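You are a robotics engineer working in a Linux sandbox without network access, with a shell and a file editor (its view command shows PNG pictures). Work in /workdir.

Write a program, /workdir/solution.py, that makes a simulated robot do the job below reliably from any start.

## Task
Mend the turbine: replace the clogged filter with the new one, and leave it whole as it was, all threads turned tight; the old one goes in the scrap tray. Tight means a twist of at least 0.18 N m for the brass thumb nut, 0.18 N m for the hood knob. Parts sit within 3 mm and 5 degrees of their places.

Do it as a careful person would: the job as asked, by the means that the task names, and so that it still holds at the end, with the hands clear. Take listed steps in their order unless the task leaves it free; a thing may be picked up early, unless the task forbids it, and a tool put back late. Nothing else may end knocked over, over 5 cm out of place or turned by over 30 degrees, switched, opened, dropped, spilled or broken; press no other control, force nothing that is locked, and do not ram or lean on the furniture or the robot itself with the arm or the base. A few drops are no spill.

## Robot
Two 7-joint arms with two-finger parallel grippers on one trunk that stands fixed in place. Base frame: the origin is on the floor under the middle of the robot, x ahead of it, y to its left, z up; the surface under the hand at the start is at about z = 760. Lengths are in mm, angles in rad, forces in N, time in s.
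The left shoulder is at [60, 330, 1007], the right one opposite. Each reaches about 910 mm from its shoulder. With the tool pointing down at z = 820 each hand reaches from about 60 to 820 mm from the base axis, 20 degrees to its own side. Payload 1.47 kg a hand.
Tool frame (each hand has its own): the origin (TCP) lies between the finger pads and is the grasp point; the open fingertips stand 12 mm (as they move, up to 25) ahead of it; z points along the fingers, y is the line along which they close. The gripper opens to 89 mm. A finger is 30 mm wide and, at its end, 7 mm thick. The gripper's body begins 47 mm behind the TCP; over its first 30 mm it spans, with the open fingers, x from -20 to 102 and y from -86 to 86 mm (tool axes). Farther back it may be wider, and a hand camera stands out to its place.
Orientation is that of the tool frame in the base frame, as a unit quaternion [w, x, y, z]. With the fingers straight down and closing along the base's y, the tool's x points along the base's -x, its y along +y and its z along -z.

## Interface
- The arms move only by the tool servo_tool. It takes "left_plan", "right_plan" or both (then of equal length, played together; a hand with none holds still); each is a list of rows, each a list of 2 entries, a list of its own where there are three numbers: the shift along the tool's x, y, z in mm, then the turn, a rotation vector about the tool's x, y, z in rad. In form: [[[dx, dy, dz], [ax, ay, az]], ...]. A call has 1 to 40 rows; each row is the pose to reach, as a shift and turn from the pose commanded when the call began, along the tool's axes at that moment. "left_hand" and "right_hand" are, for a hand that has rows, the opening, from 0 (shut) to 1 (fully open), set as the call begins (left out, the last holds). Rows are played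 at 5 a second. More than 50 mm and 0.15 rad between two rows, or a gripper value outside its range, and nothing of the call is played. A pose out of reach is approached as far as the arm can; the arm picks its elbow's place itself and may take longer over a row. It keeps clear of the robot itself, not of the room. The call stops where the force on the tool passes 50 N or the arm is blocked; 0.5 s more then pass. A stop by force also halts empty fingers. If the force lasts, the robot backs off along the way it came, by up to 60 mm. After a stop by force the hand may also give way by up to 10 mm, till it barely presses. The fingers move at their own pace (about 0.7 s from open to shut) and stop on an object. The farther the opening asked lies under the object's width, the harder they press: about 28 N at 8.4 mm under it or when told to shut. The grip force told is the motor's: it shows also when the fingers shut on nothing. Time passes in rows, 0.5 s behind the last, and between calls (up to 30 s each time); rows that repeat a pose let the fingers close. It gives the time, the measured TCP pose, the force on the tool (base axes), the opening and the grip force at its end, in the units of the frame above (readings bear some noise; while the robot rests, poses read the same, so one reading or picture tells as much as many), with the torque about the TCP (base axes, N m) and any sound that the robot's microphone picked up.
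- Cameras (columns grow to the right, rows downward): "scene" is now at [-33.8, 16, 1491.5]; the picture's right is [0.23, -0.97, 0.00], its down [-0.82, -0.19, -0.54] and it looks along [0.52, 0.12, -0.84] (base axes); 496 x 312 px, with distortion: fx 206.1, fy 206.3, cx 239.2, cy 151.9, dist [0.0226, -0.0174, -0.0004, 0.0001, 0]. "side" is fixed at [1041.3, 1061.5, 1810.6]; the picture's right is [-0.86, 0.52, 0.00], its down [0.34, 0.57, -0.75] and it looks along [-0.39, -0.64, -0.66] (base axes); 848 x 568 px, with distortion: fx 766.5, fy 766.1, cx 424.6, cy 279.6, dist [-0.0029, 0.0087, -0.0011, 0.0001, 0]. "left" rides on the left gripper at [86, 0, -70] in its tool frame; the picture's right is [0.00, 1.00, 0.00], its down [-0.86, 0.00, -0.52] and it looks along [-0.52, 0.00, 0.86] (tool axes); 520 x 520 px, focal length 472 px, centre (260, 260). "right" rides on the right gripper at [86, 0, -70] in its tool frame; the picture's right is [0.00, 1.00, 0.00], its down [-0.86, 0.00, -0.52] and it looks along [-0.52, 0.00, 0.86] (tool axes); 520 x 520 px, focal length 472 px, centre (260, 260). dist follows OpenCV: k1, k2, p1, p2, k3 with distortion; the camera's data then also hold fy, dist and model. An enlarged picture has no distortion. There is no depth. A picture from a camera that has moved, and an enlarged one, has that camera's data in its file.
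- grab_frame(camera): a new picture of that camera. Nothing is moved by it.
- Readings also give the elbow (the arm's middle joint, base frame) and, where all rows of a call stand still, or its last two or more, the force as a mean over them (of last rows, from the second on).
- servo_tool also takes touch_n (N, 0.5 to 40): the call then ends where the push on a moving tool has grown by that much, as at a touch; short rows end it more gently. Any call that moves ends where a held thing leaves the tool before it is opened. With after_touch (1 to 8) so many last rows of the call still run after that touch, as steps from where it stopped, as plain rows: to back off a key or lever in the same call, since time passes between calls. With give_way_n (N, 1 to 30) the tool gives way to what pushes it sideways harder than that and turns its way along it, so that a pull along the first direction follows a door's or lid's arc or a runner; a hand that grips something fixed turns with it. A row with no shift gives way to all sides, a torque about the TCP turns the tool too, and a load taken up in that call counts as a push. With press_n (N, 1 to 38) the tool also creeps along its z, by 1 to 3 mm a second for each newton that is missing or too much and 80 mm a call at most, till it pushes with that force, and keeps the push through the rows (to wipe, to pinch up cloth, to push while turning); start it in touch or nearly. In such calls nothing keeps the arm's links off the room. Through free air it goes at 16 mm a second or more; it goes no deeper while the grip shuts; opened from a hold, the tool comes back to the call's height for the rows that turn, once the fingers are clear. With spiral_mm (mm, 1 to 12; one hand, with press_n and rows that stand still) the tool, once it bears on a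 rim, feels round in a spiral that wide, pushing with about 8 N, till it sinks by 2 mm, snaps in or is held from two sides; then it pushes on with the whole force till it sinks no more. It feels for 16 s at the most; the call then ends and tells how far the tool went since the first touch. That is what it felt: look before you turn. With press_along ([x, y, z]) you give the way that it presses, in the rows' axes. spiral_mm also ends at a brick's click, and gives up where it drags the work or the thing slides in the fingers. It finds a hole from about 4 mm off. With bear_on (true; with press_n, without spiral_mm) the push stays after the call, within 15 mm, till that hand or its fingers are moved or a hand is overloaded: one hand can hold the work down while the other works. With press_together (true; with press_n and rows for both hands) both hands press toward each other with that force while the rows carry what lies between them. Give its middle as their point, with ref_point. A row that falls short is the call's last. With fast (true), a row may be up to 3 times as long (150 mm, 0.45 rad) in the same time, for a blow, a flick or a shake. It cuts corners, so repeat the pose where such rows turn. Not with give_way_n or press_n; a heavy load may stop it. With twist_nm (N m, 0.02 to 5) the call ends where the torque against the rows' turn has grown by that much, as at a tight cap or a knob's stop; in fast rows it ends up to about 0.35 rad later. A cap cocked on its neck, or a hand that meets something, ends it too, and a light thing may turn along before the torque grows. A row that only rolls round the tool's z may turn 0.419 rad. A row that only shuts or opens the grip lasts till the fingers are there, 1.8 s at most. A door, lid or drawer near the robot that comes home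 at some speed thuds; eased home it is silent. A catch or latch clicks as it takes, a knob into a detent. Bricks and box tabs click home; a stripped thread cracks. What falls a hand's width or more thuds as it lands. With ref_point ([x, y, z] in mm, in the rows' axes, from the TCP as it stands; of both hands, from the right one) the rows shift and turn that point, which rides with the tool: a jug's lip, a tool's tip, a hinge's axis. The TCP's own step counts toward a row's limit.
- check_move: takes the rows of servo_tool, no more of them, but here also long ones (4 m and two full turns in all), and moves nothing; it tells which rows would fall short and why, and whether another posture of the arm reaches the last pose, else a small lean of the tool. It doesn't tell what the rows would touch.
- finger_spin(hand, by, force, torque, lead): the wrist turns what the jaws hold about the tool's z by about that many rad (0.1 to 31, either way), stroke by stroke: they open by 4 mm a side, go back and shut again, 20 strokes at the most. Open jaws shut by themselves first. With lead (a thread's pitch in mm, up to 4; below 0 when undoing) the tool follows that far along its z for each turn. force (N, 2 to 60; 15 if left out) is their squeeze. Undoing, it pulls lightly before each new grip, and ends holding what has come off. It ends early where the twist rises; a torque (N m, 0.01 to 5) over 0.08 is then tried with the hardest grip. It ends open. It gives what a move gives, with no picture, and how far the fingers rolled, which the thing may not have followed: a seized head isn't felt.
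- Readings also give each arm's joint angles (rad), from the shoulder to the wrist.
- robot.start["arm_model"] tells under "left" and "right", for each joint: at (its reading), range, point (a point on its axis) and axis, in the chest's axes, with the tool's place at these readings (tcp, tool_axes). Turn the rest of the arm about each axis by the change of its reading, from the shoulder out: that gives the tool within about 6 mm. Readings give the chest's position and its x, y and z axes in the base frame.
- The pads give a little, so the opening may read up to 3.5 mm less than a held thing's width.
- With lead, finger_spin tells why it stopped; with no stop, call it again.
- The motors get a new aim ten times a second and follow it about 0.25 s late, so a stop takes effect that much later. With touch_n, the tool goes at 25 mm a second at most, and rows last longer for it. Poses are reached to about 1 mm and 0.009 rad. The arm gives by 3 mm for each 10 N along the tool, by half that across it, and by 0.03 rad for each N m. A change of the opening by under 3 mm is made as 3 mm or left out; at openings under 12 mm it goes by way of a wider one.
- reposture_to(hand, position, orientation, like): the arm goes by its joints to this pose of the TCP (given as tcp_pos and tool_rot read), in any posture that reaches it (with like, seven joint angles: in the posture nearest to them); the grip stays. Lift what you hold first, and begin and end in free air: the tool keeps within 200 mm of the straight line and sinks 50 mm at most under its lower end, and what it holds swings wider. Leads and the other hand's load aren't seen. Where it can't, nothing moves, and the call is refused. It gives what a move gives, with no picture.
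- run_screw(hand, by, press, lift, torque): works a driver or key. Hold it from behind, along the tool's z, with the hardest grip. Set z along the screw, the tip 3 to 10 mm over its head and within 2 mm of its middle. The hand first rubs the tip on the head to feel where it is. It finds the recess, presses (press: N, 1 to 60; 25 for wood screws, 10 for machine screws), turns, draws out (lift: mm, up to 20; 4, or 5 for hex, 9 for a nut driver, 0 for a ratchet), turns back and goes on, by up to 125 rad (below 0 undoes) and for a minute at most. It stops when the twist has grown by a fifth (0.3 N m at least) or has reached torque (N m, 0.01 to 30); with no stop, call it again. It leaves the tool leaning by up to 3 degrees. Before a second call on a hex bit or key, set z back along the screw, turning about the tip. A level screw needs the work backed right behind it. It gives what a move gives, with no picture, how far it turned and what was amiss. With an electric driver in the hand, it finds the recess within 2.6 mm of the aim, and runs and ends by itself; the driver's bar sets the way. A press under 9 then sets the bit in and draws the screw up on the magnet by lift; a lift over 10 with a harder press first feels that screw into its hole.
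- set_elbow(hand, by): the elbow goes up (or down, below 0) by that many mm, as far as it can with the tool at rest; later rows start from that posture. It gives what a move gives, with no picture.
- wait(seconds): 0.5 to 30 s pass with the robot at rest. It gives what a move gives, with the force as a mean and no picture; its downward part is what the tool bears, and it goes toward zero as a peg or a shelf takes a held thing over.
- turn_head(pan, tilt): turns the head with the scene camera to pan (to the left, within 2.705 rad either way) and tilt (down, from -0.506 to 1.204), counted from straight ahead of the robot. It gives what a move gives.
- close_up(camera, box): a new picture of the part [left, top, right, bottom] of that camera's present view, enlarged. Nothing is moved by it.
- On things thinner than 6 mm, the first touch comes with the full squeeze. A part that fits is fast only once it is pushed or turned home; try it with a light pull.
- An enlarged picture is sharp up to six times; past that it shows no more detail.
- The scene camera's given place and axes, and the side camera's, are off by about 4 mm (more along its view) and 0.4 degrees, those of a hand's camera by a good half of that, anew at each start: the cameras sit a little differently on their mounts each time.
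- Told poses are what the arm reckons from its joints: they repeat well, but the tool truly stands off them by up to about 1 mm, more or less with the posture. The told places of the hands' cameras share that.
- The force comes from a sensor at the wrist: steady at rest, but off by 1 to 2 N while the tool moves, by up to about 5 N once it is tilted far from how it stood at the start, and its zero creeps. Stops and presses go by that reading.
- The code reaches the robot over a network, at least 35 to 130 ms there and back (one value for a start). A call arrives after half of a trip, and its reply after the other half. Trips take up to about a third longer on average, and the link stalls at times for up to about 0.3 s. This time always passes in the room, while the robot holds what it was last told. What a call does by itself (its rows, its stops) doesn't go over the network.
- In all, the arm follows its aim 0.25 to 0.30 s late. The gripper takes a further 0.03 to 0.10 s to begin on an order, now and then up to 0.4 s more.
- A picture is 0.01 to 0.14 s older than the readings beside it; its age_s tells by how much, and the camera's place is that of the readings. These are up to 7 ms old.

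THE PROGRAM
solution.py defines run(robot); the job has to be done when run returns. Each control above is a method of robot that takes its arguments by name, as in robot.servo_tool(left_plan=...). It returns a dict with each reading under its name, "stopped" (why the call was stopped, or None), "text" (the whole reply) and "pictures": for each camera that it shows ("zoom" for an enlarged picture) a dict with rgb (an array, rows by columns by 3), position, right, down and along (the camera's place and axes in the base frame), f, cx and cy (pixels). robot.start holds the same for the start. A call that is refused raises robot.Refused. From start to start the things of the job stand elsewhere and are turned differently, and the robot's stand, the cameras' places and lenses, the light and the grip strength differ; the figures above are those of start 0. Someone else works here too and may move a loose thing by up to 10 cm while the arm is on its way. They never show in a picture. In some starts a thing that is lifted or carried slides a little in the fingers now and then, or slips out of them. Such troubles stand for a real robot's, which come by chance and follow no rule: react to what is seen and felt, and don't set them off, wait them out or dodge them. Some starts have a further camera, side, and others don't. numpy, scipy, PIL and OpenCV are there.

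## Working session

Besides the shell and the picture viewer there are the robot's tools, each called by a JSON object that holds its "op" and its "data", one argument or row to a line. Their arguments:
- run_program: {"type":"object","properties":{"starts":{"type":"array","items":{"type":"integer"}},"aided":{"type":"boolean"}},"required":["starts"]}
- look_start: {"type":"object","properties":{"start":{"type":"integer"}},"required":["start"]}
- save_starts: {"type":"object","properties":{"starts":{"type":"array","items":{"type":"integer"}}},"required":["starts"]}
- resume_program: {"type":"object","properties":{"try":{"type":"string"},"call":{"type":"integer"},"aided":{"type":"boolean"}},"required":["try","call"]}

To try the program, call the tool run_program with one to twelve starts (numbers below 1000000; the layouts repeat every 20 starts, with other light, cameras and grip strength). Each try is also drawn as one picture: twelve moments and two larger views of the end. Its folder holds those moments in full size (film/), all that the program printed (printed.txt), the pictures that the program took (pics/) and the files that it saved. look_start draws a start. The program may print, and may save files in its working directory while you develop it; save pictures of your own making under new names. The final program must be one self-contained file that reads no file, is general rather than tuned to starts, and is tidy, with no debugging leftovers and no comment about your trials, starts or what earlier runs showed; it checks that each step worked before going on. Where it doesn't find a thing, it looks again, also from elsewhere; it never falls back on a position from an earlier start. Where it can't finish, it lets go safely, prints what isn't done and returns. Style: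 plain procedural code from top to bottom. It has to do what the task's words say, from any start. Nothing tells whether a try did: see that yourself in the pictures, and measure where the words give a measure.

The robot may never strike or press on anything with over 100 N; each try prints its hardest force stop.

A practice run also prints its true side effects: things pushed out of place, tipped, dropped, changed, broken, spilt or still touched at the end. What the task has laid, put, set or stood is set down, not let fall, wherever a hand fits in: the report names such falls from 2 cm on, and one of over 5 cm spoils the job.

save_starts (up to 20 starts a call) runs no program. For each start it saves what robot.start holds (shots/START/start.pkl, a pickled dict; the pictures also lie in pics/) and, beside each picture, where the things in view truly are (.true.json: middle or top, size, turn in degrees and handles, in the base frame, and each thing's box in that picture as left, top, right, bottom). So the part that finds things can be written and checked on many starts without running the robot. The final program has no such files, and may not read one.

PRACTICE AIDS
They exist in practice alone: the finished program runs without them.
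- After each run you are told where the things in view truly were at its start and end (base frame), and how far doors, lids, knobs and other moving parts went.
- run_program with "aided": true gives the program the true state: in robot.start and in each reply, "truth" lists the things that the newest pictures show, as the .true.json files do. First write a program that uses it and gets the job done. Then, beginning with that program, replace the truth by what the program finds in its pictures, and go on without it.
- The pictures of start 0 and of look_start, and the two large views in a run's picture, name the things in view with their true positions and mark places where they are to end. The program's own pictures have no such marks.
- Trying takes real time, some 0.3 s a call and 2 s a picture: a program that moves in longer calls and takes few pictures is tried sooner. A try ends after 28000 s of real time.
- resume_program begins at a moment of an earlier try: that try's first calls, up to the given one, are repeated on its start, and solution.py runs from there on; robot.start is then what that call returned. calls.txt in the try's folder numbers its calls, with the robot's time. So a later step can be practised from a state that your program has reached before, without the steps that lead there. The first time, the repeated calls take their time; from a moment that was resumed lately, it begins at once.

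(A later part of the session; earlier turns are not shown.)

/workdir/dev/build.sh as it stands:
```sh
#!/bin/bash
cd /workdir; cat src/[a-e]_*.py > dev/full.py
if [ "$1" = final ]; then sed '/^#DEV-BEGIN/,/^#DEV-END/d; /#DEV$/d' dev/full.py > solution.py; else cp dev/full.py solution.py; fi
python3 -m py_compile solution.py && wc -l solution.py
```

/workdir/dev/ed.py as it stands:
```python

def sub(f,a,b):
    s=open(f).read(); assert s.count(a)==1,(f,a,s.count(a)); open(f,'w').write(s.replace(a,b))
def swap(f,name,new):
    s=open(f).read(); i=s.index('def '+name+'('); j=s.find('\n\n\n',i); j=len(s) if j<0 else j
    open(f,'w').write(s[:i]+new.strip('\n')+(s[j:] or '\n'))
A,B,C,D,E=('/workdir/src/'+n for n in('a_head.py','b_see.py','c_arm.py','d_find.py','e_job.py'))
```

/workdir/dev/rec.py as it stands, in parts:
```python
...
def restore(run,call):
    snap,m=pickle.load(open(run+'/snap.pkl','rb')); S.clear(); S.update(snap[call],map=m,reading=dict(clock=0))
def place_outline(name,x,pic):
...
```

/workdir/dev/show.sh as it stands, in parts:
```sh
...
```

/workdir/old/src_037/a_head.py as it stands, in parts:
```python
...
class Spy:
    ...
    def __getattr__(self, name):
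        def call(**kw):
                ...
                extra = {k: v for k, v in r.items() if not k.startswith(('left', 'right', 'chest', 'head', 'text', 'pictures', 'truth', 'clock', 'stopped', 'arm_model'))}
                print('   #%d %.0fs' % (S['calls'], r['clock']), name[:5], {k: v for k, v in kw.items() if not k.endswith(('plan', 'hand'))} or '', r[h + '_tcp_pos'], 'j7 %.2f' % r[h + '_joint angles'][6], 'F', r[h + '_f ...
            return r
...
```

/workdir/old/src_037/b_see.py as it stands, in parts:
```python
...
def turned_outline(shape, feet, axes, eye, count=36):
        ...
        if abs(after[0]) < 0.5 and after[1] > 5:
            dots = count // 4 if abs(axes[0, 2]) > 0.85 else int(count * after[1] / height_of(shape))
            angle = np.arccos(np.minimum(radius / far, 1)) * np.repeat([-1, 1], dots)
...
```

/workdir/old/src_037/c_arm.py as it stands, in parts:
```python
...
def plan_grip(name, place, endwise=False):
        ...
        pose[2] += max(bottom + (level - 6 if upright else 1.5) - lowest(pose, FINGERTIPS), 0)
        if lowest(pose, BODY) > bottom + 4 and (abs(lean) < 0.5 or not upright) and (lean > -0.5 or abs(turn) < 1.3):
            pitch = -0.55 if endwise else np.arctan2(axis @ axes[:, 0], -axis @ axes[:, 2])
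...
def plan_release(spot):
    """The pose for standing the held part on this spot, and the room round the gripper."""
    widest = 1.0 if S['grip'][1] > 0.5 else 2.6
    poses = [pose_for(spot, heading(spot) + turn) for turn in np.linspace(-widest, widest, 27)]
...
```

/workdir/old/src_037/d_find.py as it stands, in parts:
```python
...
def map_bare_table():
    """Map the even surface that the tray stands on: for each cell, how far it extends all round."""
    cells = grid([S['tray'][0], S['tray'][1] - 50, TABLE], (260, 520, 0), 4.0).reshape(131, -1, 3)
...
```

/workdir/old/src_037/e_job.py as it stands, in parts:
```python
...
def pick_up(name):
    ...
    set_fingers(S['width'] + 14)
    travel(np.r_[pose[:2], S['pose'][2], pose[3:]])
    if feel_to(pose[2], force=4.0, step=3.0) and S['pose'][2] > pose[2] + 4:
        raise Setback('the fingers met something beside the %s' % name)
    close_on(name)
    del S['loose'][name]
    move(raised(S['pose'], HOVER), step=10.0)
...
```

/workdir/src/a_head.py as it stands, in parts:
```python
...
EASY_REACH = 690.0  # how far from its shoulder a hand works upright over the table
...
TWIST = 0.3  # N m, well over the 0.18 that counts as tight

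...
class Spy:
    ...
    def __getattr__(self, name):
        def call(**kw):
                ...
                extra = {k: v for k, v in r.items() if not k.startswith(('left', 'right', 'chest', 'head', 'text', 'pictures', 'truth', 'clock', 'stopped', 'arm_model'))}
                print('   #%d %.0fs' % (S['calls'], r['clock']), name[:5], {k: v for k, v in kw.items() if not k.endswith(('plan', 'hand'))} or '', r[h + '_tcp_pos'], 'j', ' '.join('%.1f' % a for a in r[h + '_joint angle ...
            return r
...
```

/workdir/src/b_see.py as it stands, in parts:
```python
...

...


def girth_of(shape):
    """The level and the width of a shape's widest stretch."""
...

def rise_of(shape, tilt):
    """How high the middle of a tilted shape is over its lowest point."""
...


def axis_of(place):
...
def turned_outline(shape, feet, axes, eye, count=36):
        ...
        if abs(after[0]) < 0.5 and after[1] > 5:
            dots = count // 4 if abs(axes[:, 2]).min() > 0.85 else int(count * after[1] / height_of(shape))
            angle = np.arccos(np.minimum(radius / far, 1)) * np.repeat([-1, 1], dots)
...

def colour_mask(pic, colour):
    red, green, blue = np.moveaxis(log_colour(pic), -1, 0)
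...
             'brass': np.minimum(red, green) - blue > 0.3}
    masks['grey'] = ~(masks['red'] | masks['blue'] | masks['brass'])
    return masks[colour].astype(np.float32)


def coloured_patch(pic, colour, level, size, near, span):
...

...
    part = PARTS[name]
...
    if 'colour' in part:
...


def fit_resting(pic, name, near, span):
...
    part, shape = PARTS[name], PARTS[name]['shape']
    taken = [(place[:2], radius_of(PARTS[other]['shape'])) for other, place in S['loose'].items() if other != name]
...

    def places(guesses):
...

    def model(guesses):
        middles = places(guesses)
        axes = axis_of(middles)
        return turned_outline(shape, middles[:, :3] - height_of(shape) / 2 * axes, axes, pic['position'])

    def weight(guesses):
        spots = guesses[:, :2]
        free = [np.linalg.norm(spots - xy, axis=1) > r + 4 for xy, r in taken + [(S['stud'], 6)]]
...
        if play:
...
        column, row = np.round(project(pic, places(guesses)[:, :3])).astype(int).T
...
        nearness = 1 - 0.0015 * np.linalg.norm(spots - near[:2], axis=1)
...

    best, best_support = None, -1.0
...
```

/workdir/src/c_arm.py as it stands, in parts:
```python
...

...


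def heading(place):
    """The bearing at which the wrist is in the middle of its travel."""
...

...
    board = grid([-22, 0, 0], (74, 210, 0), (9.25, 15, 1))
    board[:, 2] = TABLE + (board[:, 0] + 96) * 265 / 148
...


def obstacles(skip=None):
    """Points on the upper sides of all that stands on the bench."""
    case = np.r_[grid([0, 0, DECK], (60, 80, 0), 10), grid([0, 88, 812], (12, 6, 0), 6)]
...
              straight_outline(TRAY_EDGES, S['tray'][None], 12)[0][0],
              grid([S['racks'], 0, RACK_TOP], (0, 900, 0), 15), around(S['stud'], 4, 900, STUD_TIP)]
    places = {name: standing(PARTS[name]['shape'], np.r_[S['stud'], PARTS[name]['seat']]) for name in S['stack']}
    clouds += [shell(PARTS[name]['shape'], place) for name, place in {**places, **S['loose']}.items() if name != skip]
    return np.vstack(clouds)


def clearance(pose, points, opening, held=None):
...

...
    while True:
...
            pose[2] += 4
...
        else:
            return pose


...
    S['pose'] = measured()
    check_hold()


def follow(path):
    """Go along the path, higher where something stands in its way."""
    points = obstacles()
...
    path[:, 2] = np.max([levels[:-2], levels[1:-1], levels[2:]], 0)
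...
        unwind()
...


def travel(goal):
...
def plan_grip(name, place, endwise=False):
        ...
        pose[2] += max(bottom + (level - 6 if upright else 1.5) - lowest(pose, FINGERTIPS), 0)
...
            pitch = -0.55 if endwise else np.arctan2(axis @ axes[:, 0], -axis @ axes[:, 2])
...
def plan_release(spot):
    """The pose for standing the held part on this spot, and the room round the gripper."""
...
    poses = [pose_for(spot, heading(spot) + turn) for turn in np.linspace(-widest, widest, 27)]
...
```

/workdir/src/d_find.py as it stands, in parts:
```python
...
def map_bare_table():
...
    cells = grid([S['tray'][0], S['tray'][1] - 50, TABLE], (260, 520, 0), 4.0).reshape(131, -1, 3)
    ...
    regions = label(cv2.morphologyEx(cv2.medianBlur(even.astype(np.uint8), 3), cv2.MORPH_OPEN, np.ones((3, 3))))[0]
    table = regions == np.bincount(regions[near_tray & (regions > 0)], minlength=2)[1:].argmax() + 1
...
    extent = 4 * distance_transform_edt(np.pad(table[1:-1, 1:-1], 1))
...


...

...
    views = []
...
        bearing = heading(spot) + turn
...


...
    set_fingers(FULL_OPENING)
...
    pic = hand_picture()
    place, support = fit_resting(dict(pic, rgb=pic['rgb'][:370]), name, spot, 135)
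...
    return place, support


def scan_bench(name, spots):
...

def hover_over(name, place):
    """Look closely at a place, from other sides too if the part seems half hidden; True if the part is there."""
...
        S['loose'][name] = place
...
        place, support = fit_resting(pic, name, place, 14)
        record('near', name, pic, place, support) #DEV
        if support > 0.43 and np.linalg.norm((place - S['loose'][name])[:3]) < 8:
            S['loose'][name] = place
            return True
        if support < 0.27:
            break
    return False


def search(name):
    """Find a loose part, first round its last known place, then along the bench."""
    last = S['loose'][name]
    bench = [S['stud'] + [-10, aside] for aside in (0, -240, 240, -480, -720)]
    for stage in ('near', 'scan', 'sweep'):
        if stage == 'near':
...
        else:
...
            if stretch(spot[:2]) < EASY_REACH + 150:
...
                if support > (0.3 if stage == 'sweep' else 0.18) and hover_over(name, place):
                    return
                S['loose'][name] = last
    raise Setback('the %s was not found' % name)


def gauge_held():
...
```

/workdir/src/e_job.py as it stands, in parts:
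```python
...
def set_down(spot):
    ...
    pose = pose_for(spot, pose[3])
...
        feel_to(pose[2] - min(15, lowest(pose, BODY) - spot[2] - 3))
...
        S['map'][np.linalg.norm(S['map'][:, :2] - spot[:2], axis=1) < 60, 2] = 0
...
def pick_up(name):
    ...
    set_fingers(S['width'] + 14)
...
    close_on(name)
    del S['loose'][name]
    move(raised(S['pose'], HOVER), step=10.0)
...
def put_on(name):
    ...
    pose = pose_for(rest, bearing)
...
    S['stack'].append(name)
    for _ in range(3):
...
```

{"op": "resume_program", "data": {
  "try": "037_start82",
  "call": 237,
  "aided": true
}}

```text
start 82: the program ran to its end; ended at 807 s after 10 calls; force stops 0; side effects: none; picture: runs/038_start82/film.png
truly, at the start (base frame, mm): new filter middle [412.0, 164.0, 782.0], turned 92.0 degrees; filter hood middle [525.0, 70.0, 884.0], turned -90.0 degrees; hood knob middle [525.0, 70.0, 942.0], turned -90.0 degrees; scrap tray top [540.0, -120.0, 764.0], turned -90.0 degrees; spray turbine middle [525.0, 77.0, 851.0], turned -90.0 degrees
truly, at the end (base frame, mm): new filter middle [525.0, 70.0, 861.0], turned 101.0 degrees; filter plate middle [549.0, -425.0, 767.0], turned 45.0 degrees; filter hood middle [567.0, -271.0, 809.0], turned -78.0 degrees; brass thumb nut middle [483.0, -343.0, 766.0], turned -166.0 degrees; hood knob middle [447.0, -259.0, 768.0], turned 154.0 degrees; clogged filter middle [540.0, -119.0, 786.0], turned -107.0 degrees; scrap tray top [540.0, -120.0, 764.0], turned -90.0 degrees; rack pole middle [754.0, -399.0, 874.0], turned -27.0 degrees; spray turbine leaflet middle [485.0, 427.0, 893.0], turned -88.0 degrees; scrap tray middle [540.0, -120.0, 772.0], turned -90.0 degrees
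start [1.604, -1.335, -2.192, 1.897, -2.412, -0.541, 0.677] [ 560.2  -423.4   829.8     0.71    0.83   -1.  ] None
up [1.578, -1.171, -2.126, 1.962, -2.347, -0.567, 0.763] [ 560.3  -422.6   890.4     0.71    0.83   -1.  ] None
way [1.707, -0.836, -2.232, 1.958, -2.297, -0.618, 1.098] [ 560.3  -422.3   904.9     0.56    0.7    -0.83] None
way [1.944, -0.578, -2.436, 1.874, -2.367, -0.71, 1.529] [ 560.2  -422.2   920.5     0.41    0.56   -0.67] None
way [2.258, -0.466, -2.676, 1.71, -2.59, -0.822, 2.047] [ 559.8  -422.6   935.3     0.26    0.42   -0.5 ] None
way [2.543, -0.476, -2.855, 1.506, -2.841, -0.977, 2.525] [ 559.6  -421.6   949.8     0.11    0.28   -0.33] None
way [2.773, -0.571, -2.983, 1.257, -3.044, -1.197, 2.904] [ 560.3  -420.2   965.5    -0.03    0.14   -0.16] None
way [2.836, -0.623, -3.032, 1.154, -3.079, -1.295, 3.018] [ 558.6  -419.5   972.2    -0.11    0.11   -0.1 ] None
park [2.808, -0.565, -3.035, 0.944, -3.072, -1.574, 3.065] [ 525.7  -432.4  1075.9    -0.17    0.11   -0.09] None
repost [-0.035, -0.007, -0.183, 1.737, 0.002, 1.412, -0.002] [ 525.8  -432.6  1075.4    -0.22    0.     -0.  ] None
clock: 807.1
left_tcp_pos: [270.1, 520.2, 1199.6]
left_tool_rot: [0.003, 0.934, 0.358, 0.0]
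left_ft_force: [0.0, 0.2, -0.5]
left_wrist_torque: [-0.03, 0.0, 0.0]
left_width: 88.7
left_gripper_force: 0.1
left_joint angles: [-0.218, -0.578, -0.3, 1.848, -0.162, 1.847, 0.215]
left_elbow: [-58.9, 319.9, 1280.0]
right_tcp_pos: [525.8, -432.6, 1075.4]
right_tool_rot: [-0.002, 0.994, -0.108, 0.0]
right_ft_force: [0.5, 0.0, -0.6]
right_wrist_torque: [0.02, 0.08, 0.0]
right_width: 88.7
right_gripper_force: 0.1
right_joint angles: [-0.035, -0.007, -0.183, 1.737, 0.002, 1.412, -0.002]
right_elbow: [108.9,
```

```bash
cd /workdir; cp -r src old/src_037; python3 - <<'E'
import sys; sys.path.insert(0,'dev')
from ed import *
# ---- log all joints
sub(A,"""'j7 %.2f' % r[h + '_joint angles'][6]""","""'j', ' '.join('%.1f' % a for a in r[h + '_joint angles'])""")
sub(A,"""TWIST = 0.3 ""","""PLAIN_POSTURE = [0.0, -0.2, 0.0, 1.7, 0.0, 1.6, 0.0]  # joint angles with the elbow up and the wrist untwisted
TWIST = 0.3 """)
# ---- seeing
swap(B,'rise_of','''
def rise_of(shape, tilt):
    """How high the middle of a tilted shape is over its lowest point."""
    middle = height_of(shape) / 2
    return np.max([radius * abs(np.sin(tilt)) + (middle - level) * np.cos(tilt) for radius, level in shape], 0)
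''')
sub(B,"if abs(axes[0, 2]) > 0.85 else","if abs(axes[:, 2]).min() > 0.85 else")
swap(B,'colour_mask','''
def colour_mask(pic, colour):
    red, green, blue = np.moveaxis(log_colour(pic), -1, 0)
    masks = {'blue': blue - red > 0.18, 'red': (red - green > 0.2) & (red + blue - 2 * green > 0.15),
             'brass': np.minimum(red, green) - blue > 0.3}
    masks['grey'] = ~(masks['red'] | masks['blue'] | masks['brass'])
    return masks[colour].astype(np.float32)
''')
swap(B,'fit_resting','''
def likely_pixels(pic, name, near):
    """For each pixel, how well the middle of this part could lie there: its colour fits and no leaflet is before it."""
    part = PARTS[name]
    likely = np.ones(pic['rgb'].shape[:2], np.float32)
    if 'colour' in part:
        size = radius_of(part['shape']) * pic['f'] / np.linalg.norm(np.r_[near[:2], TABLE] - pic['position'])
        glare = pic['rgb'][..., 1] > 248
        share = cv2.GaussianBlur(np.maximum(colour_mask(pic, part['colour']), glare), (0, 0), size / 2)
        likely = np.clip(5 * share - (2.5 if part['colour'] == 'grey' else 0.5), 0, 1)
    return cv2.fillConvexPoly(likely, cv2.convexHull(project(pic, leaflet_board()).astype(np.int32)), 0)


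def fit_resting(pic, name, near, span):
    """The place of a part that rests on the bench, freely or leaning on something, up to span from near."""
    part, shape = PARTS[name], PARTS[name]['shape']
    taken = [(place[:2], radius_of(PARTS[other]['shape'])) for other, place in S['loose'].items() if other != name]
    likely, props = likely_pixels(pic, name, near), cKDTree(obstacles(skip=name)[:, :2])

    def places(guesses):
        tilts = tilt + guesses[:, 2]
        return np.c_[guesses[:, :2], surface(guesses[:, :2]) + rise_of(shape, tilts), tilts, guesses[:, 3]]

    def model(guesses):
        middles = places(guesses)
        axes = axis_of(middles)
        return turned_outline(shape, middles[:, :3] - height_of(shape) / 2 * axes, axes, pic['position'])

    def weight(guesses):
        spots = guesses[:, :2]
        free = [np.linalg.norm(spots - xy, axis=1) > r + 4 for xy, r in taken + [(S['stud'], 6)]]
        free += [spots[:, 0] > S['edge'] - 15, spots[:, 0] < S['racks']]
        if play:
            free += [props.query(spots)[0] < size_of(shape), abs(guesses[:, 2]) < play + 0.1]
        column, row = np.round(project(pic, places(guesses)[:, :3])).astype(int).T
        shown = (column >= 0) & (column < likely.shape[1]) & (row >= 0) & (row < likely.shape[0])
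        nearness = 1 - 0.0015 * np.linalg.norm(spots - near[:2], axis=1)
        return np.all(free + [shown], 0) * likely[row * shown, column * shown] * nearness

    best, best_support = None, -1.0
    for tilt, play in [(tilt, 0.0) for tilt in part['tilts']] + [(0.8, 0.5) if part.get('even') else (LYING, 1.25)]:
        aslant = STANDING < tilt < INVERTED
        step = min(span / 5, radius_of(shape) / (5 if aslant else 7))
        guess, support = fit(pic, model, (*near[:2], 0, 0), (span, span, play, np.pi * aslant),
                             (step, step, 0.25, 0.2), weight)
        note('      tilt', tilt, guess, support) #DEV
        if support > 1.15 * best_support:
            best, best_support = places(guess[None])[0], support
        if best_support > (0.5 if tilt == part['tilts'][-1] else 0.6 if tilt == STANDING else 1.0):
            break
    if part.get('even') and axis_of(best) @ axis_of(S['loose'][name]) < -0.1:
        best[3:] = np.pi - best[3], best[4] + np.pi
    return best, best_support
''')
sub(B,'''def girth_of(shape):''','''def size_of(shape):
    """How far a shape extends from its middle."""
    return np.hypot(radius_of(shape), height_of(shape) / 2)


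def girth_of(shape):''')
# ---- arm
swap(C,'obstacles','''
def leaflet_board():
    board = grid([-22, 0, 0], (74, 210, 0), (9.25, 15, 1))
    board[:, 2] = TABLE + (board[:, 0] + 96) * 265 / 148
    return placed(board, S['leaflet'])


def obstacles(skip=None):
    """Points on the upper sides of all that stands on the bench."""
    case = np.r_[grid([0, 0, DECK], (60, 80, 0), 10), grid([0, 88, 812], (12, 6, 0), 6)]
    clouds = [leaflet_board(), placed(case, [*S['stud'], S['case turn']]),
              straight_outline(TRAY_EDGES, S['tray'][None], 12)[0][0],
              grid([S['racks'], 0, RACK_TOP], (0, 900, 0), 15), around(S['stud'], 4, 900, STUD_TIP)]
    places = {name: standing(PARTS[name]['shape'], np.r_[S['stud'], PARTS[name]['seat']]) for name in S['stack']}
    clouds += [shell(PARTS[name]['shape'], place) for name, place in {**places, **S['loose']}.items() if name != skip]
    return np.vstack(clouds)
''')
swap(C,'follow','''
def cleared(pose, points):
    """The pose, raised over the points that are in its way and drawn in to within reach."""
    pose = pose.copy()
    while True:
        if clearance(pose, points, reading('width'), S['held']) < 12 or lowest(pose, BODY) < TABLE + 12:
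            pose[2] += 4
        elif spare_reach(pose) < 2 and stretch(pose[:2]) > 500:
            pose[:2] -= 4 * along(heading(pose))[:2]
        else:
            return pose


def unwind():
    """Lift the hand, and bring the arm back to its plain posture."""
    high = np.r_[SHOULDERS[S['hand']] + 380 * along(heading(S['pose']))[:2], 1180.0]
    move(raised(S['pose'], 1060.0 - S['pose'][2]))
    move(np.r_[high, S['pose'][3:]])
    orientation = np.roll(Rotation.from_matrix(attitude(leaning(high, heading(high)))).as_quat(), 1)
    S['reading'] = S['robot'].reposture_to(hand=S['hand'], position=high.tolist(), orientation=orientation.tolist(),
                                           like=PLAIN_POSTURE)
    S['pose'] = measured()
    check_hold()


def follow(path):
    """Go along the path, higher where something stands in its way."""
    points = obstacles()
    path = np.array([cleared(pose, points) for pose in path])
    levels, end = np.pad(path[:, 2], 1, mode='edge'), path[-1].copy()
    path[:, 2] = np.max([levels[:-2], levels[1:-1], levels[2:]], 0)
    move(*[cleared(pose, points) for pose in path], end, step=30.0 if S['held'] else 45.0, settle=1)
    if abs(reading('joint angles')[4]) > 2.2 and np.linalg.norm(S['pose'][4:]) < 0.5:
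        unwind()
        raise Setback('the arm had wound itself up')
''')
sub(C,'''def heading(place):''','''def along(bearing):
    return np.array([np.cos(bearing), np.sin(bearing), 0.0])


def heading(place):''')
sub(C,"widest = 1.0 if S['grip'][1] > 0.5 else 2.6","widest = 0.3 if S['grip'][1] > 0.5 else 2.6  # a steep lean has to stay in the arm's own plane")
sub(C,"""        if lowest(pose, BODY) > bottom + 4 and (abs(lean) < 0.5 or not upright) and (lean > -0.5 or abs(turn) < 1.3):""",
"""        if lowest(pose, BODY) > bottom + 4 and (abs(lean) < 0.5 or not upright and (lean > -0.8 or abs(turn) < 0.7)):""")
# ---- finding
sub(D,"""    table = regions == np.bincount(regions[near_tray & (regions > 0)], minlength=2)[1:].argmax() + 1
    extent = 4 * distance_transform_edt(np.pad(table[1:-1, 1:-1], 1))
    S['map'] = np.dstack([cells[..., :2], extent])[::3, ::3].reshape(-1, 3)
    S['edge'] = cells[extent > 12][:, 0].min() - 12
""","""    table = regions == np.bincount(regions[near_tray & (regions > 0)], minlength=2)[1:].argmax() + 1
    x, y = cells[..., 0], cells[..., 1]
    S['edge'] = x[distance_transform_edt(table) > 3].min() - 12
    table |= (regions > 0) & (x >= S['edge']) & (x < S['stud'][0]) & (y > S['tray'][1]) & (y < S['leaflet'][1] - 210)
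    extent = 4 * distance_transform_edt(np.pad(table[1:-1, 1:-1], 1))
    S['map'] = np.dstack([x, y, extent])[::3, ::3].reshape(-1, 3)
""")
sub(D,'''"""Map the even surface that the tray stands on: for each cell, how far it extends all round."""''','''"""Map the even surface round the tray and on to the leaflet: for each cell, how far it extends all round."""''')
swap(D,'look_down','''
def viewpoints(name, spot, distance, beyond=0.0):
    """Poses all round that point at the spot, or this far beyond it; those with the freest view come first."""
    spot = np.r_[spot[:2], surface(spot[:2])]
    points, rays = obstacles(), obstacles(skip=name) - spot
    rays /= np.linalg.norm(rays, axis=1, keepdims=True) + 1e-6
    views = []
    for turn in (0.0, 1.2, -1.2, 2.4, -2.4):
        bearing = heading(spot) + turn
        wanted = facing(spot + beyond * along(bearing), bearing, distance)
        pose = cleared(wanted, points)
        sight = pose[:3] + attitude(pose) @ CAMERA - spot
        free_angle = np.arccos(min((rays @ sight).max() / np.linalg.norm(sight), 1.0))
        views.append((100 * min(free_angle, 0.4) - 0.1 * np.linalg.norm(pose - wanted) - 2 * abs(turn), pose))
    return [pose for _, pose in sorted(views, key=lambda view: -view[0])]


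def look_down(name, spot, view):
    """Look for the part round this spot with the hand camera, in the part of its picture beyond the fingers."""
    set_fingers(FULL_OPENING)
    travel(viewpoints(name, spot, 240, 55)[view])
    pic = hand_picture()
    place, support = fit_resting(dict(pic, rgb=pic['rgb'][:370]), name, spot, 135)
    record('far', name, pic, place, support, near=spot) #DEV
    return place, support
''')
swap(D,'hover_over','''
def hover_over(name, place):
    """Look closely at a place, from other sides too if the part seems half hidden; True if the part is there."""
    size = size_of(PARTS[name]['shape'])
    for view in range(4):
        S['loose'][name] = place
        travel(viewpoints(name, place, 2 * size + 35)[view])
        pic = hand_picture(around(place, size + 10, surface(place[:2]), place[2] + size / 2))
        place, support = fit_resting(pic, name, place, 14)
        record('near', name, pic, place, support) #DEV
        if support > 0.43 and np.linalg.norm((place - S['loose'][name])[:3]) < 8:
            S['loose'][name] = place
            return True
        if support < 0.27:
            break
    return False
''')
swap(D,'search','''
def search(name):
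    """Find a loose part, first round its last known place, then along the bench."""
    last = S['loose'][name]
    bench = [S['stud'] + [-10, aside] for aside in (0, -240, 240, -480, -720)]
    for stage in ('near', 'scan', 'sweep'):
        if stage == 'near':
            looks = [(last, view) for view in (0, 1, 2, 3, 4)]
        else:
            looks = product(scan_bench(name, bench) if stage == 'scan' else bench, (0, 2))
        for spot, view in looks:
            if stretch(spot[:2]) < EASY_REACH + 150:
                place, support = look_down(name, spot, view)
                if support > (0.3 if stage == 'sweep' else 0.18) and hover_over(name, place):
                    return
                S['loose'][name] = last
    raise Setback('the %s was not found' % name)
''')
# ---- handling
sub(E,"""    travel(np.r_[pose[:2], S['pose'][2], pose[3:]])
    if feel_to(pose[2], force=4.0, step=3.0) and S['pose'][2] > pose[2] + 4:
        raise Setback('the fingers met something beside the %s' % name)
    close_on(name)
    del""","""    travel(raised(pose, 20))
    move(pose, step=3.0, touch_n=4.0)
    if np.linalg.norm((S['pose'] - pose)[:3]) > 4:
        raise Setback('the fingers did not get round the %s' % name)
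    close_on(name)
    del""")
sub(E,"""    move(np.r_[pose[:2], S['pose'][2], pose[3:]])
    feel_to(pose[2] - min(15, lowest(pose, BODY) - spot[2] - 3))
    if abs(S['pose'][2] - pose[2]) > 12:""","""    if move(np.r_[pose[:2], S['pose'][2], pose[3:]]):
        feel_to(pose[2] - min(15, lowest(pose, BODY) - spot[2] - 3))
    if np.linalg.norm((S['pose'] - pose)[:3]) > 12:""")
sub(E,"""    move(raised(pose, STUD_TIP + 5 - rest[2]), step=4.0, settle=1)
""","""    if not move(raised(pose, STUD_TIP + 5 - rest[2]), step=4.0, settle=1):
        raise Setback('the arm fell short of the stud')
""")
E
dev/build.sh; cat > /tmp/t.py <<'E'
import sys,time; sys.path.insert(0,'/workdir/dev')
from rec import *
full.note=lambda *a: None
ims=[]
for a in sys.argv[1:]:
  run,cs=a.split(':'); run='/workdir/runs/'+run
  for call in map(int,cs.split(',')):
    r=[r for r in records(run) if r['call']==call][0]; restore(run,call-1); p=picture(r); n=r['name']; t=time.time()
    if r['tag']=='far': x,s=fit_resting(dict(p,rgb=p['rgb'][:370]),n,r['near'],135)
    else: x,s=fit_resting(p,n,S['loose'][n],14)
    tr=[(t['centre'],t['tilt']) for t in r['truth'] if t['name']==TRUE[n]]
    print(run[-2:],call,r['tag'],n,x,'%.2f'%s,tr,'%.1fs'%(time.time()-t))
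    ims.append(overlay(p,place_outline(n,x,p),330,'%s #%d %.2f'%(run[-2:],call,s)))
sheet(ims,5)
E
for s in 89 96 86; do dev/show.sh 037_start$s | grep -A12 "SETBACK.*slipped" | tail -12 | grep far | head -4; done
```

```text
1353 solution.py
#145 623s far old filter [530.2 -80.84 787.85 1.57 1.56] 0.46 TRUE [541.0, -97.0, 795.0] tilt 39
#150 637s far old filter [530.37 -81.01 787.85 1.57 1.54] 0.46 TRUE [541.0, -97.0, 795.0] tilt 39
#155 650s far old filter [550.21 -82.58 787.85 1.57 1.58] 0.41 TRUE [541.0, -97.0, 795.0] tilt 39
#160 667s far old filter [ 514.71 -164.73 791.85 1.57 3.11] 0.36 TRUE [541.0, -97.0, 795.0] tilt 39
#137 590s far old filter [ 630.98 -134.7 787.85 1.57 1.59] 0.46 TRUE [642.0, -146.0, 795.0] tilt 37
#142 604s far old filter [ 630.11 -134.36 787.85 1.57 1.53] 0.46 TRUE [642.0, -146.0, 795.0] tilt 37
#147 616s far old filter [607.36 -35.14 857.5 0. 0. ] 0.31 TRUE [642.0, -146.0, 795.0] tilt 37
#152 633s far old filter [ 635.85 -147.76 787.85 1.57 -3.16] 0.41 TRUE [642.0, -146.0, 795.0] tilt 37
#213 748s far plate [491.5 -21.85 891. 3.14 0. ] 0.4 TRUE [442.0, -64.0, 863.0] tilt 60
#218 754s far plate [489.51 -19.62 891. 3.14 0. ] 0.41 TRUE [442.0, -64.0, 863.0] tilt 60
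#223 762s far plate [456.81 -23.34 891. 3.14 0. ] 0.4 TRUE [442.0, -64.0, 863.0] tilt 60
#228 774s far plate [475.89 -48.86 891. 3.14 0. ] 0.37 TRUE [442.0, -64.0, 863.0] tilt 60
```

```bash
cd /workdir; python3 /tmp/t.py 037_start89:145,147,155,160 037_start96:137,139,147,152 037_start86:213,223,228 037_start80:156 037_start97:251,253 037_start92:259
```

```text
89 145 far old filter [540.99 -95.11 794.72   0.67   1.57] 0.65 [([541.0, -97.0, 795.0], 39)] 31.2s
89 147 near old filter [540.87 -95.62 794.72   0.67   1.54] 0.52 [([541.0, -97.0, 795.0], 39)] 3.1s
89 155 far old filter [540.82 -94.76 794.66   0.66   1.56] 0.63 [([541.0, -97.0, 795.0], 39)] 31.0s
89 160 far old filter [540.64 -95.11 794.72   0.67   1.56] 0.59 [([541.0, -97.0, 795.0], 39)] 31.4s
96 137 far old filter [ 641.77 -147.76  794.46    0.64    1.56] 0.63 [([642.0, -146.0, 795.0], 37)] 34.7s
96 139 near old filter [ 641.65 -147.74  794.6     0.65    1.59] 0.53 [([642.0, -146.0, 795.0], 37)] 3.6s
96 147 far old filter [ 641.95 -147.24  794.53    0.64    1.6 ] 0.63 [([642.0, -146.0, 795.0], 37)] 33.0s
96 152 far old filter [ 641.42 -147.41  794.32    0.62    1.57] 0.63 [([642.0, -146.0, 795.0], 37)] 30.1s
86 213 far plate [491.5  -21.85 891.     3.14   0.  ] 0.40 [([442.0, -64.0, 863.0], 60)] 26.7s
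86 223 far plate [454.55 -27.43 896.09   2.56  -1.78] 0.49 [([442.0, -64.0, 863.0], 60)] 29.4s
86 228 far plate [447.96 -55.52 858.07   2.03   0.91] 0.47 [([442.0, -64.0, 863.0], 60)] 29.3s
80 156 far new filter [497.49 301.7  787.85   1.57  -3.14] 0.41 [([409.0, 217.0, 782.0], 0)] 13.9s
97 251 far nut [355.78 -67.84 773.6    1.57   2.25] 0.53 [([356.0, -66.0, 773.0], 90)] 0.6s
97 253 near nut [355.87 -67.03 773.6    1.57  -0.89] 0.65 [([356.0, -66.0, 773.0], 90)] 0.7s
92 259 near nut [ 591.51 -391.6   766.4     0.      0.  ] 0.76 [([591.0, -393.0, 766.0], 0)] 0.2s
```

View /workdir/v1.png

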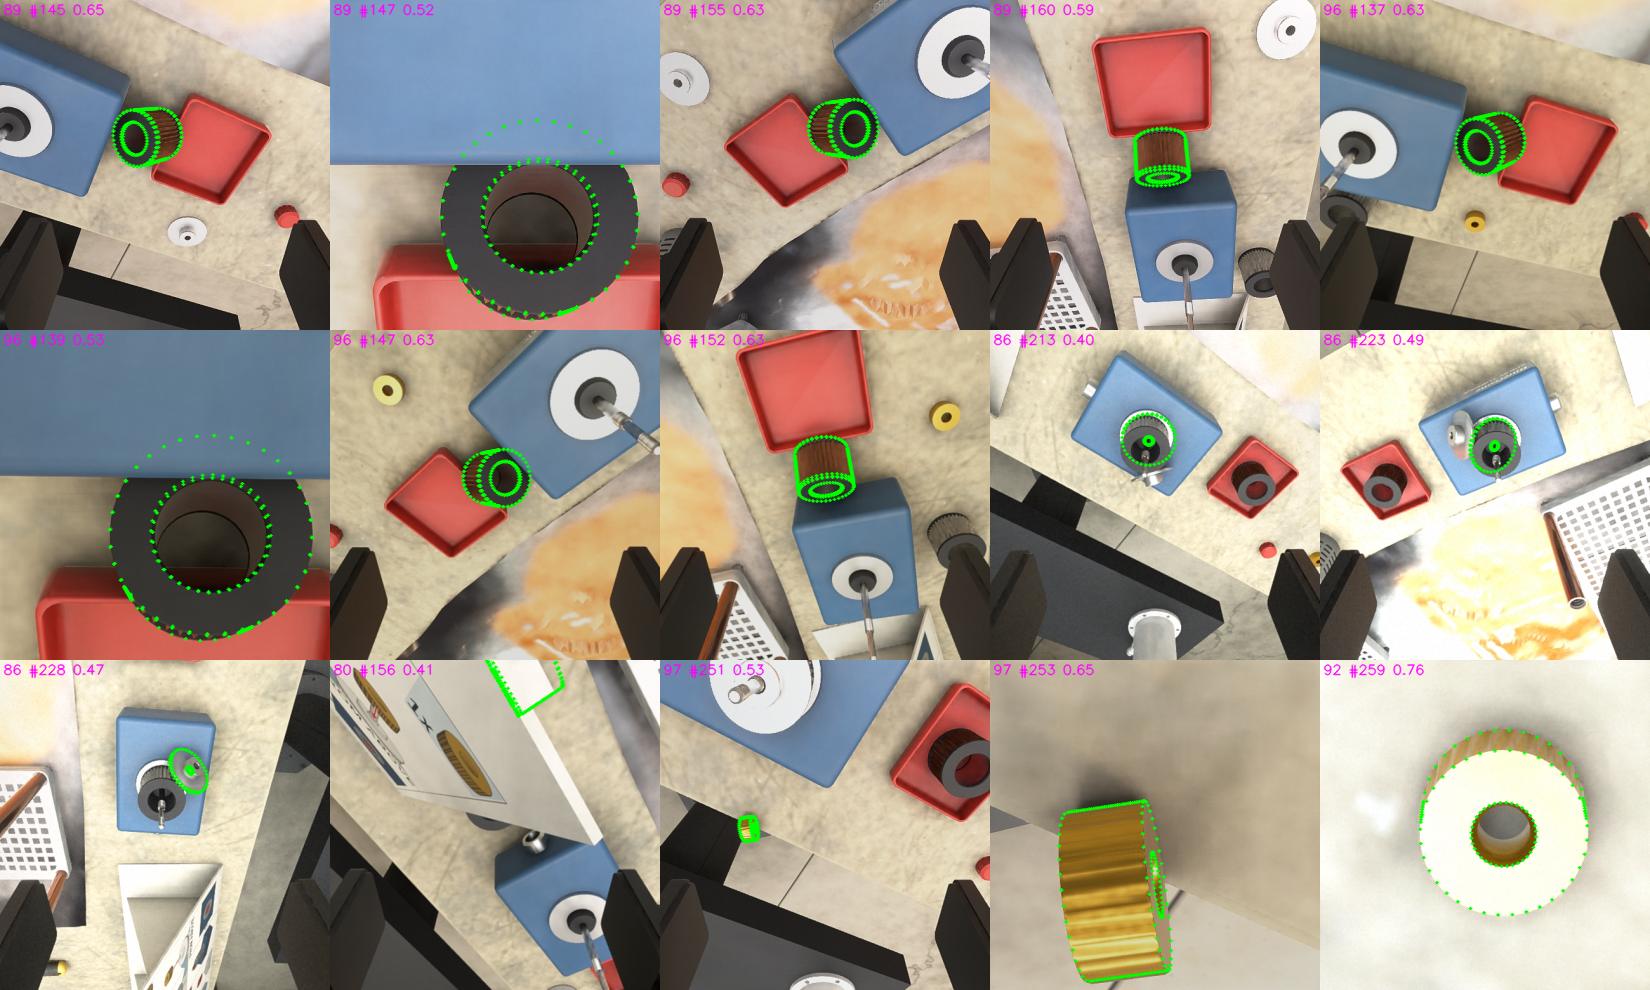

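```bash
cd /workdir; python3 - <<'E'
import sys; sys.path.insert(0,'dev')
from ed import *
swap(C,'leaflet_board','''
def leaflet_stand():
    points = grid([-3.5, 0, 0], (100, 210, 0), (9.25, 15, 1))
    points[:, 2] = np.interp(points[:, 0], [-96, 52, 98], [TABLE, 1025, TABLE])
    return placed(points, S['leaflet'])
''')
sub(C,"[leaflet_board(),","[leaflet_stand(),")
sub(B,"leaflet_board()","leaflet_stand()")
sub(B,"taken + [(S['stud'], 6)]]","taken + [(S['stud'], radius_of(shape))]]")
sub(B,"""        step = min(span / 5, radius_of(shape) / (5 if aslant else 7))
""","""        step = min(span / 5, radius_of(shape) / (4 if play else 5 if aslant else 7))
""")
sub(B,"(step, step, 0.25, 0.2), weight)","(step, step, 0.25, 0.3 if play else 0.2), weight)")
E
dev/build.sh;  python3 /tmp/t.py 037_start89:145,147,155,160 037_start96:137,147,152 037_start86:213,218,223,228 037_start80:156
```

```text
1353 solution.py
89 145 far old filter [540.99 -95.02 794.72   0.67   1.57] 0.65 [([541.0, -97.0, 795.0], 39)] 19.9s
89 147 near old filter [541.4  -95.89 794.84   0.68   1.59] 0.52 [([541.0, -97.0, 795.0], 39)] 3.1s
89 155 far old filter [540.77 -94.81 794.66   0.66   1.55] 0.63 [([541.0, -97.0, 795.0], 39)] 18.3s
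89 160 far old filter [540.55 -95.02 794.66   0.66   1.56] 0.59 [([541.0, -97.0, 795.0], 39)] 17.0s
96 137 far old filter [ 641.86 -147.85  794.46    0.64    1.57] 0.63 [([642.0, -146.0, 795.0], 37)] 19.2s
96 147 far old filter [ 642.08 -147.19  794.53    0.64    1.61] 0.63 [([642.0, -146.0, 795.0], 37)] 18.4s
96 152 far old filter [ 641.42 -147.41  794.32    0.62    1.57] 0.63 [([642.0, -146.0, 795.0], 37)] 18.6s
86 213 far plate [415.4  -36.97 786.72   1.73  -3.57] 0.39 [([442.0, -64.0, 863.0], 60)] 11.8s
86 218 far plate [414.75 -38.27 787.49   1.63   2.8 ] 0.38 [([442.0, -64.0, 863.0], 60)] 12.3s
86 223 far plate [536.37 -27.86 787.15   1.68   0.52] 0.43 [([442.0, -64.0, 863.0], 60)] 13.9s
86 228 far plate [439.9  -58.86 851.71   2.36  -2.96] 0.46 [([442.0, -64.0, 863.0], 60)] 13.2s
80 156 far new filter [453.62 151.66 787.85   1.57   0.03] 0.36 [([409.0, 217.0, 782.0], 0)] 7.6s
```

```bash
cd /workdir; cat > /tmp/u.py <<'E'
import sys,time; sys.path.insert(0,'/workdir/dev')
from rec import *
full.note=lambda *a: None
run='/workdir/runs/037_start86'; ims=[]
for call in (213,223,228):
    r=[r for r in records(run) if r['call']==call][0]; restore(run,call-1); p=picture(r)
    x,s=fit_resting(p,'plate',np.array([442.,-64]),8)
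    L=likely_pixels(p,'plate',x); u,v=project(p,x[:3]).astype(int); print(x,s,L[v,u])
    o=overlay(p,place_outline('plate',x,p),1560); ims.append(o[3*v-200:3*v+200,3*u-200:3*u+200])
sheet(ims,3)
E
python3 /tmp/u.py
```

```text
[442.6  -61.6  863.39   1.2   -2.21] 0.5070448129227109 1.0
[440.   -62.6  862.47   1.04  -2.17] 0.5069142374854294 1.0
[440.   -59.   851.89   2.35  -2.96] 0.4827468793542155 1.0
```

View /workdir/v1.png

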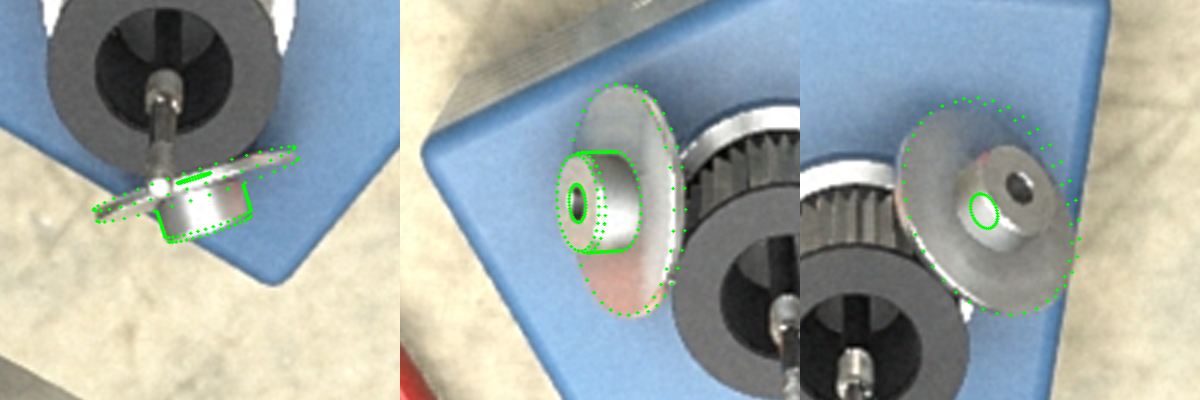

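```bash
cd /workdir; cat > dev/parksim.py <<'E'
from rec import *
full.note=lambda *a: None
ims=[]; seen=set()
for run in sorted(glob.glob('/workdir/runs/'+sys.argv[1]),reverse=True):
    lay=int(run.split('start')[1])%20
    if lay in seen and lay not in(4,18) or not os.path.exists(run+'/snap.pkl'): continue
    R=records(run)
    if not R or R[0]['tag']!='case' or R[0]['call']>30: continue
    seen.add(lay); F=files(run); c=max(k for k in F if k<R[0]['call']); restore(run,R[0]['call']-1)
    full.head_picture=lambda pts: load(F[c])
    map_bare_table(); out=[]
    for n in ('knob','hood','nut','plate'):
        part=PARTS[n]; level,S['width']=part['waist']; S['held']=n; S['stack'].remove(n)
        S['grip']=((PADS+level-height_of(part['shape'])/2)*UP,0.0)
        try: spot=parking_spot(n)
        except Setback as e: out.append('FAIL '+n); break
        out.append('%s %s r%.0f'%(n,spot[:2].astype(int),plan_release(spot)[1])); S['loose'][n]=standing(part['shape'],spot)
    S['held']=None
    out.append('| rooms '+' '.join('%.0f'%plan_grip(n,S['loose'][n])[1] for n in S['loose']))
    print(run[-11:],lay,S['hand'][0],*out)
    im=np.zeros((440,1000,3),np.uint8); P=lambda xy:(int(450-xy[1]),int(720-xy[0]))
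    for x,y,e in S['map']: cv2.circle(im,P((x,y)),5,(int(min(e,80)*3),)*3,-1)
    for p in obstacles(): cv2.circle(im,P(p),2,(0,120,255),-1)
    cv2.circle(im,P(SHOULDERS[S['hand']]),690,(255,100,0),2); cv2.putText(im,str(lay),(5,40),0,1.3,(0,255,0),2)
    ims.append(cv2.resize(im,None,fx=.42,fy=.42,interpolation=cv2.INTER_AREA))
sheet(ims,4)
E
python3 dev/parksim.py '0[23][567]_*'
```

```text
037_start98 18 l knob [462   0] r27 hood [ 462 -119] r71 nut [450 120] r19 plate [ 462 -227] r26 | rooms 30 26 71 19 26
037_start97 17 r knob [ 459 -361] r45 hood [ 579 -385] r27 nut [ 483 -457] r26 plate [ 579 -517] r30 | rooms 21 27 27 26 30
037_start96 16 r knob [ 573 -372] r50 hood [ 633 -468] r36 nut [ 513 -168] r25 plate [ 549 -564] r29 | rooms 35 25 36 25 29
037_start95 15 r knob [ 587 -430] r48 hood [ 623 -538] r52 nut [ 671 -442] r24 plate [ 515 -226] r24 | rooms 27 28 52 24 24
037_start93 13 r knob [ 390 -257] r52 hood [ 510 -269] r28 nut [ 426 -341] r27 plate [ 510 -401] r29 | rooms 7 26 28 27 29
037_start92 12 r knob [ 504 -313] r48 hood [ 588 -397] r25 nut [ 444 -385] r37 plate [ 408 -109] r23 | rooms 27 24 25 37 23
037_start89 9 r knob [ 482 -310] r48 hood [ 566 -394] r29 nut [ 446 -394] r26 plate [ 482 -490] r30 | rooms 28 24 29 26 30
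037_start86 6 r knob [ 399 -367] r45 hood [ 519 -391] r30 nut [ 423 -463] r25 plate [ 507 -523] r33 | rooms 26 27 30 25 33
037_start84 4 l knob [452 -49] r27 hood [464 202] r30 nut [ 440 -145] r39 plate [ 440 -241] r32 | rooms 18 27 30 39 32
037_start82 2 r knob [ 453 -264] r50 hood [ 573 -276] r28 nut [ 489 -348] r27 plate [ 585 -408] r28 | rooms 13 25 28 27 28
037_start80 0 r knob [ 350 -248] r54 hood [ 470 -260] r30 nut [ 386 -332] r27 plate [ 470 -392] r29 | rooms 9 26 30 27 29
037_start64 4 l knob [463 -57] r26 hood [475 195] r26 nut [ 463 -153] r28 plate [ 451 -237] r29 | rooms 19 26 26 26 29
036_start78 18 l knob [459 -13] r26 hood [ 459 -133] r71 nut [447  82] r26 plate [ 447 -229] r21 | rooms 31 27 71 26 21
036_start71 11 r knob [ 493 -365] r45 hood [ 613 -389] r27 nut [ 517 -461] r26 plate [ 457 -161] r26 | rooms 30 27 27 26 26
036_start70 10 r knob [ 465 -219] r46 hood [ 525 -315] r28 nut [ 393 -279] r27 plate [ 417 -387] r35 | rooms 30 29 28 27 35
036_start68 8 r knob [ 443 -305] r47 hood [ 563 -317] r33 nut [ 479 -389] r25 plate [ 563 -449] r38 | rooms 31 26 33 25 38
036_start67 7 r knob [ 456 -409] r45 hood [ 576 -433] r32 nut [ 480 -505] r24 plate [ 576 -565] r35 | rooms 31 29 32 24 35
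036_start65 5 r knob [ 406 -351] r45 hood [ 526 -363] r25 nut [ 442 -435] r27 plate [ 526 -495] r30 | rooms 31 28 25 27 30
036_start64 4 l knob [463 -57] r26 hood [475 195] r26 nut [ 463 -153] r28 plate [ 451 -237] r29 | rooms 19 26 26 26 29
036_start63 3 r knob [ 494 -411] r45 hood [ 614 -435] r33 nut [ 518 -507] r24 plate [ 602 -567] r32 | rooms 38 29 33 24 32
036_start61 1 r knob [ 445 -270] r50 hood [ 565 -282] r25 nut [ 481 -354] r27 plate [ 577 -414] r27 | rooms 9 25 25 27 27
025_start58 18 l knob [459   4] r28 hood [ 459 -115] r71 nut [447 124] r19 plate [ 471 -223] r26 | rooms 31 26 71 19 26
025_start44 4 l knob [472 -71] r28 hood [472 192] r25 nut [ 460 -167] r39 plate [ 460 -227] r26 | rooms 12 28 25 17 26
```

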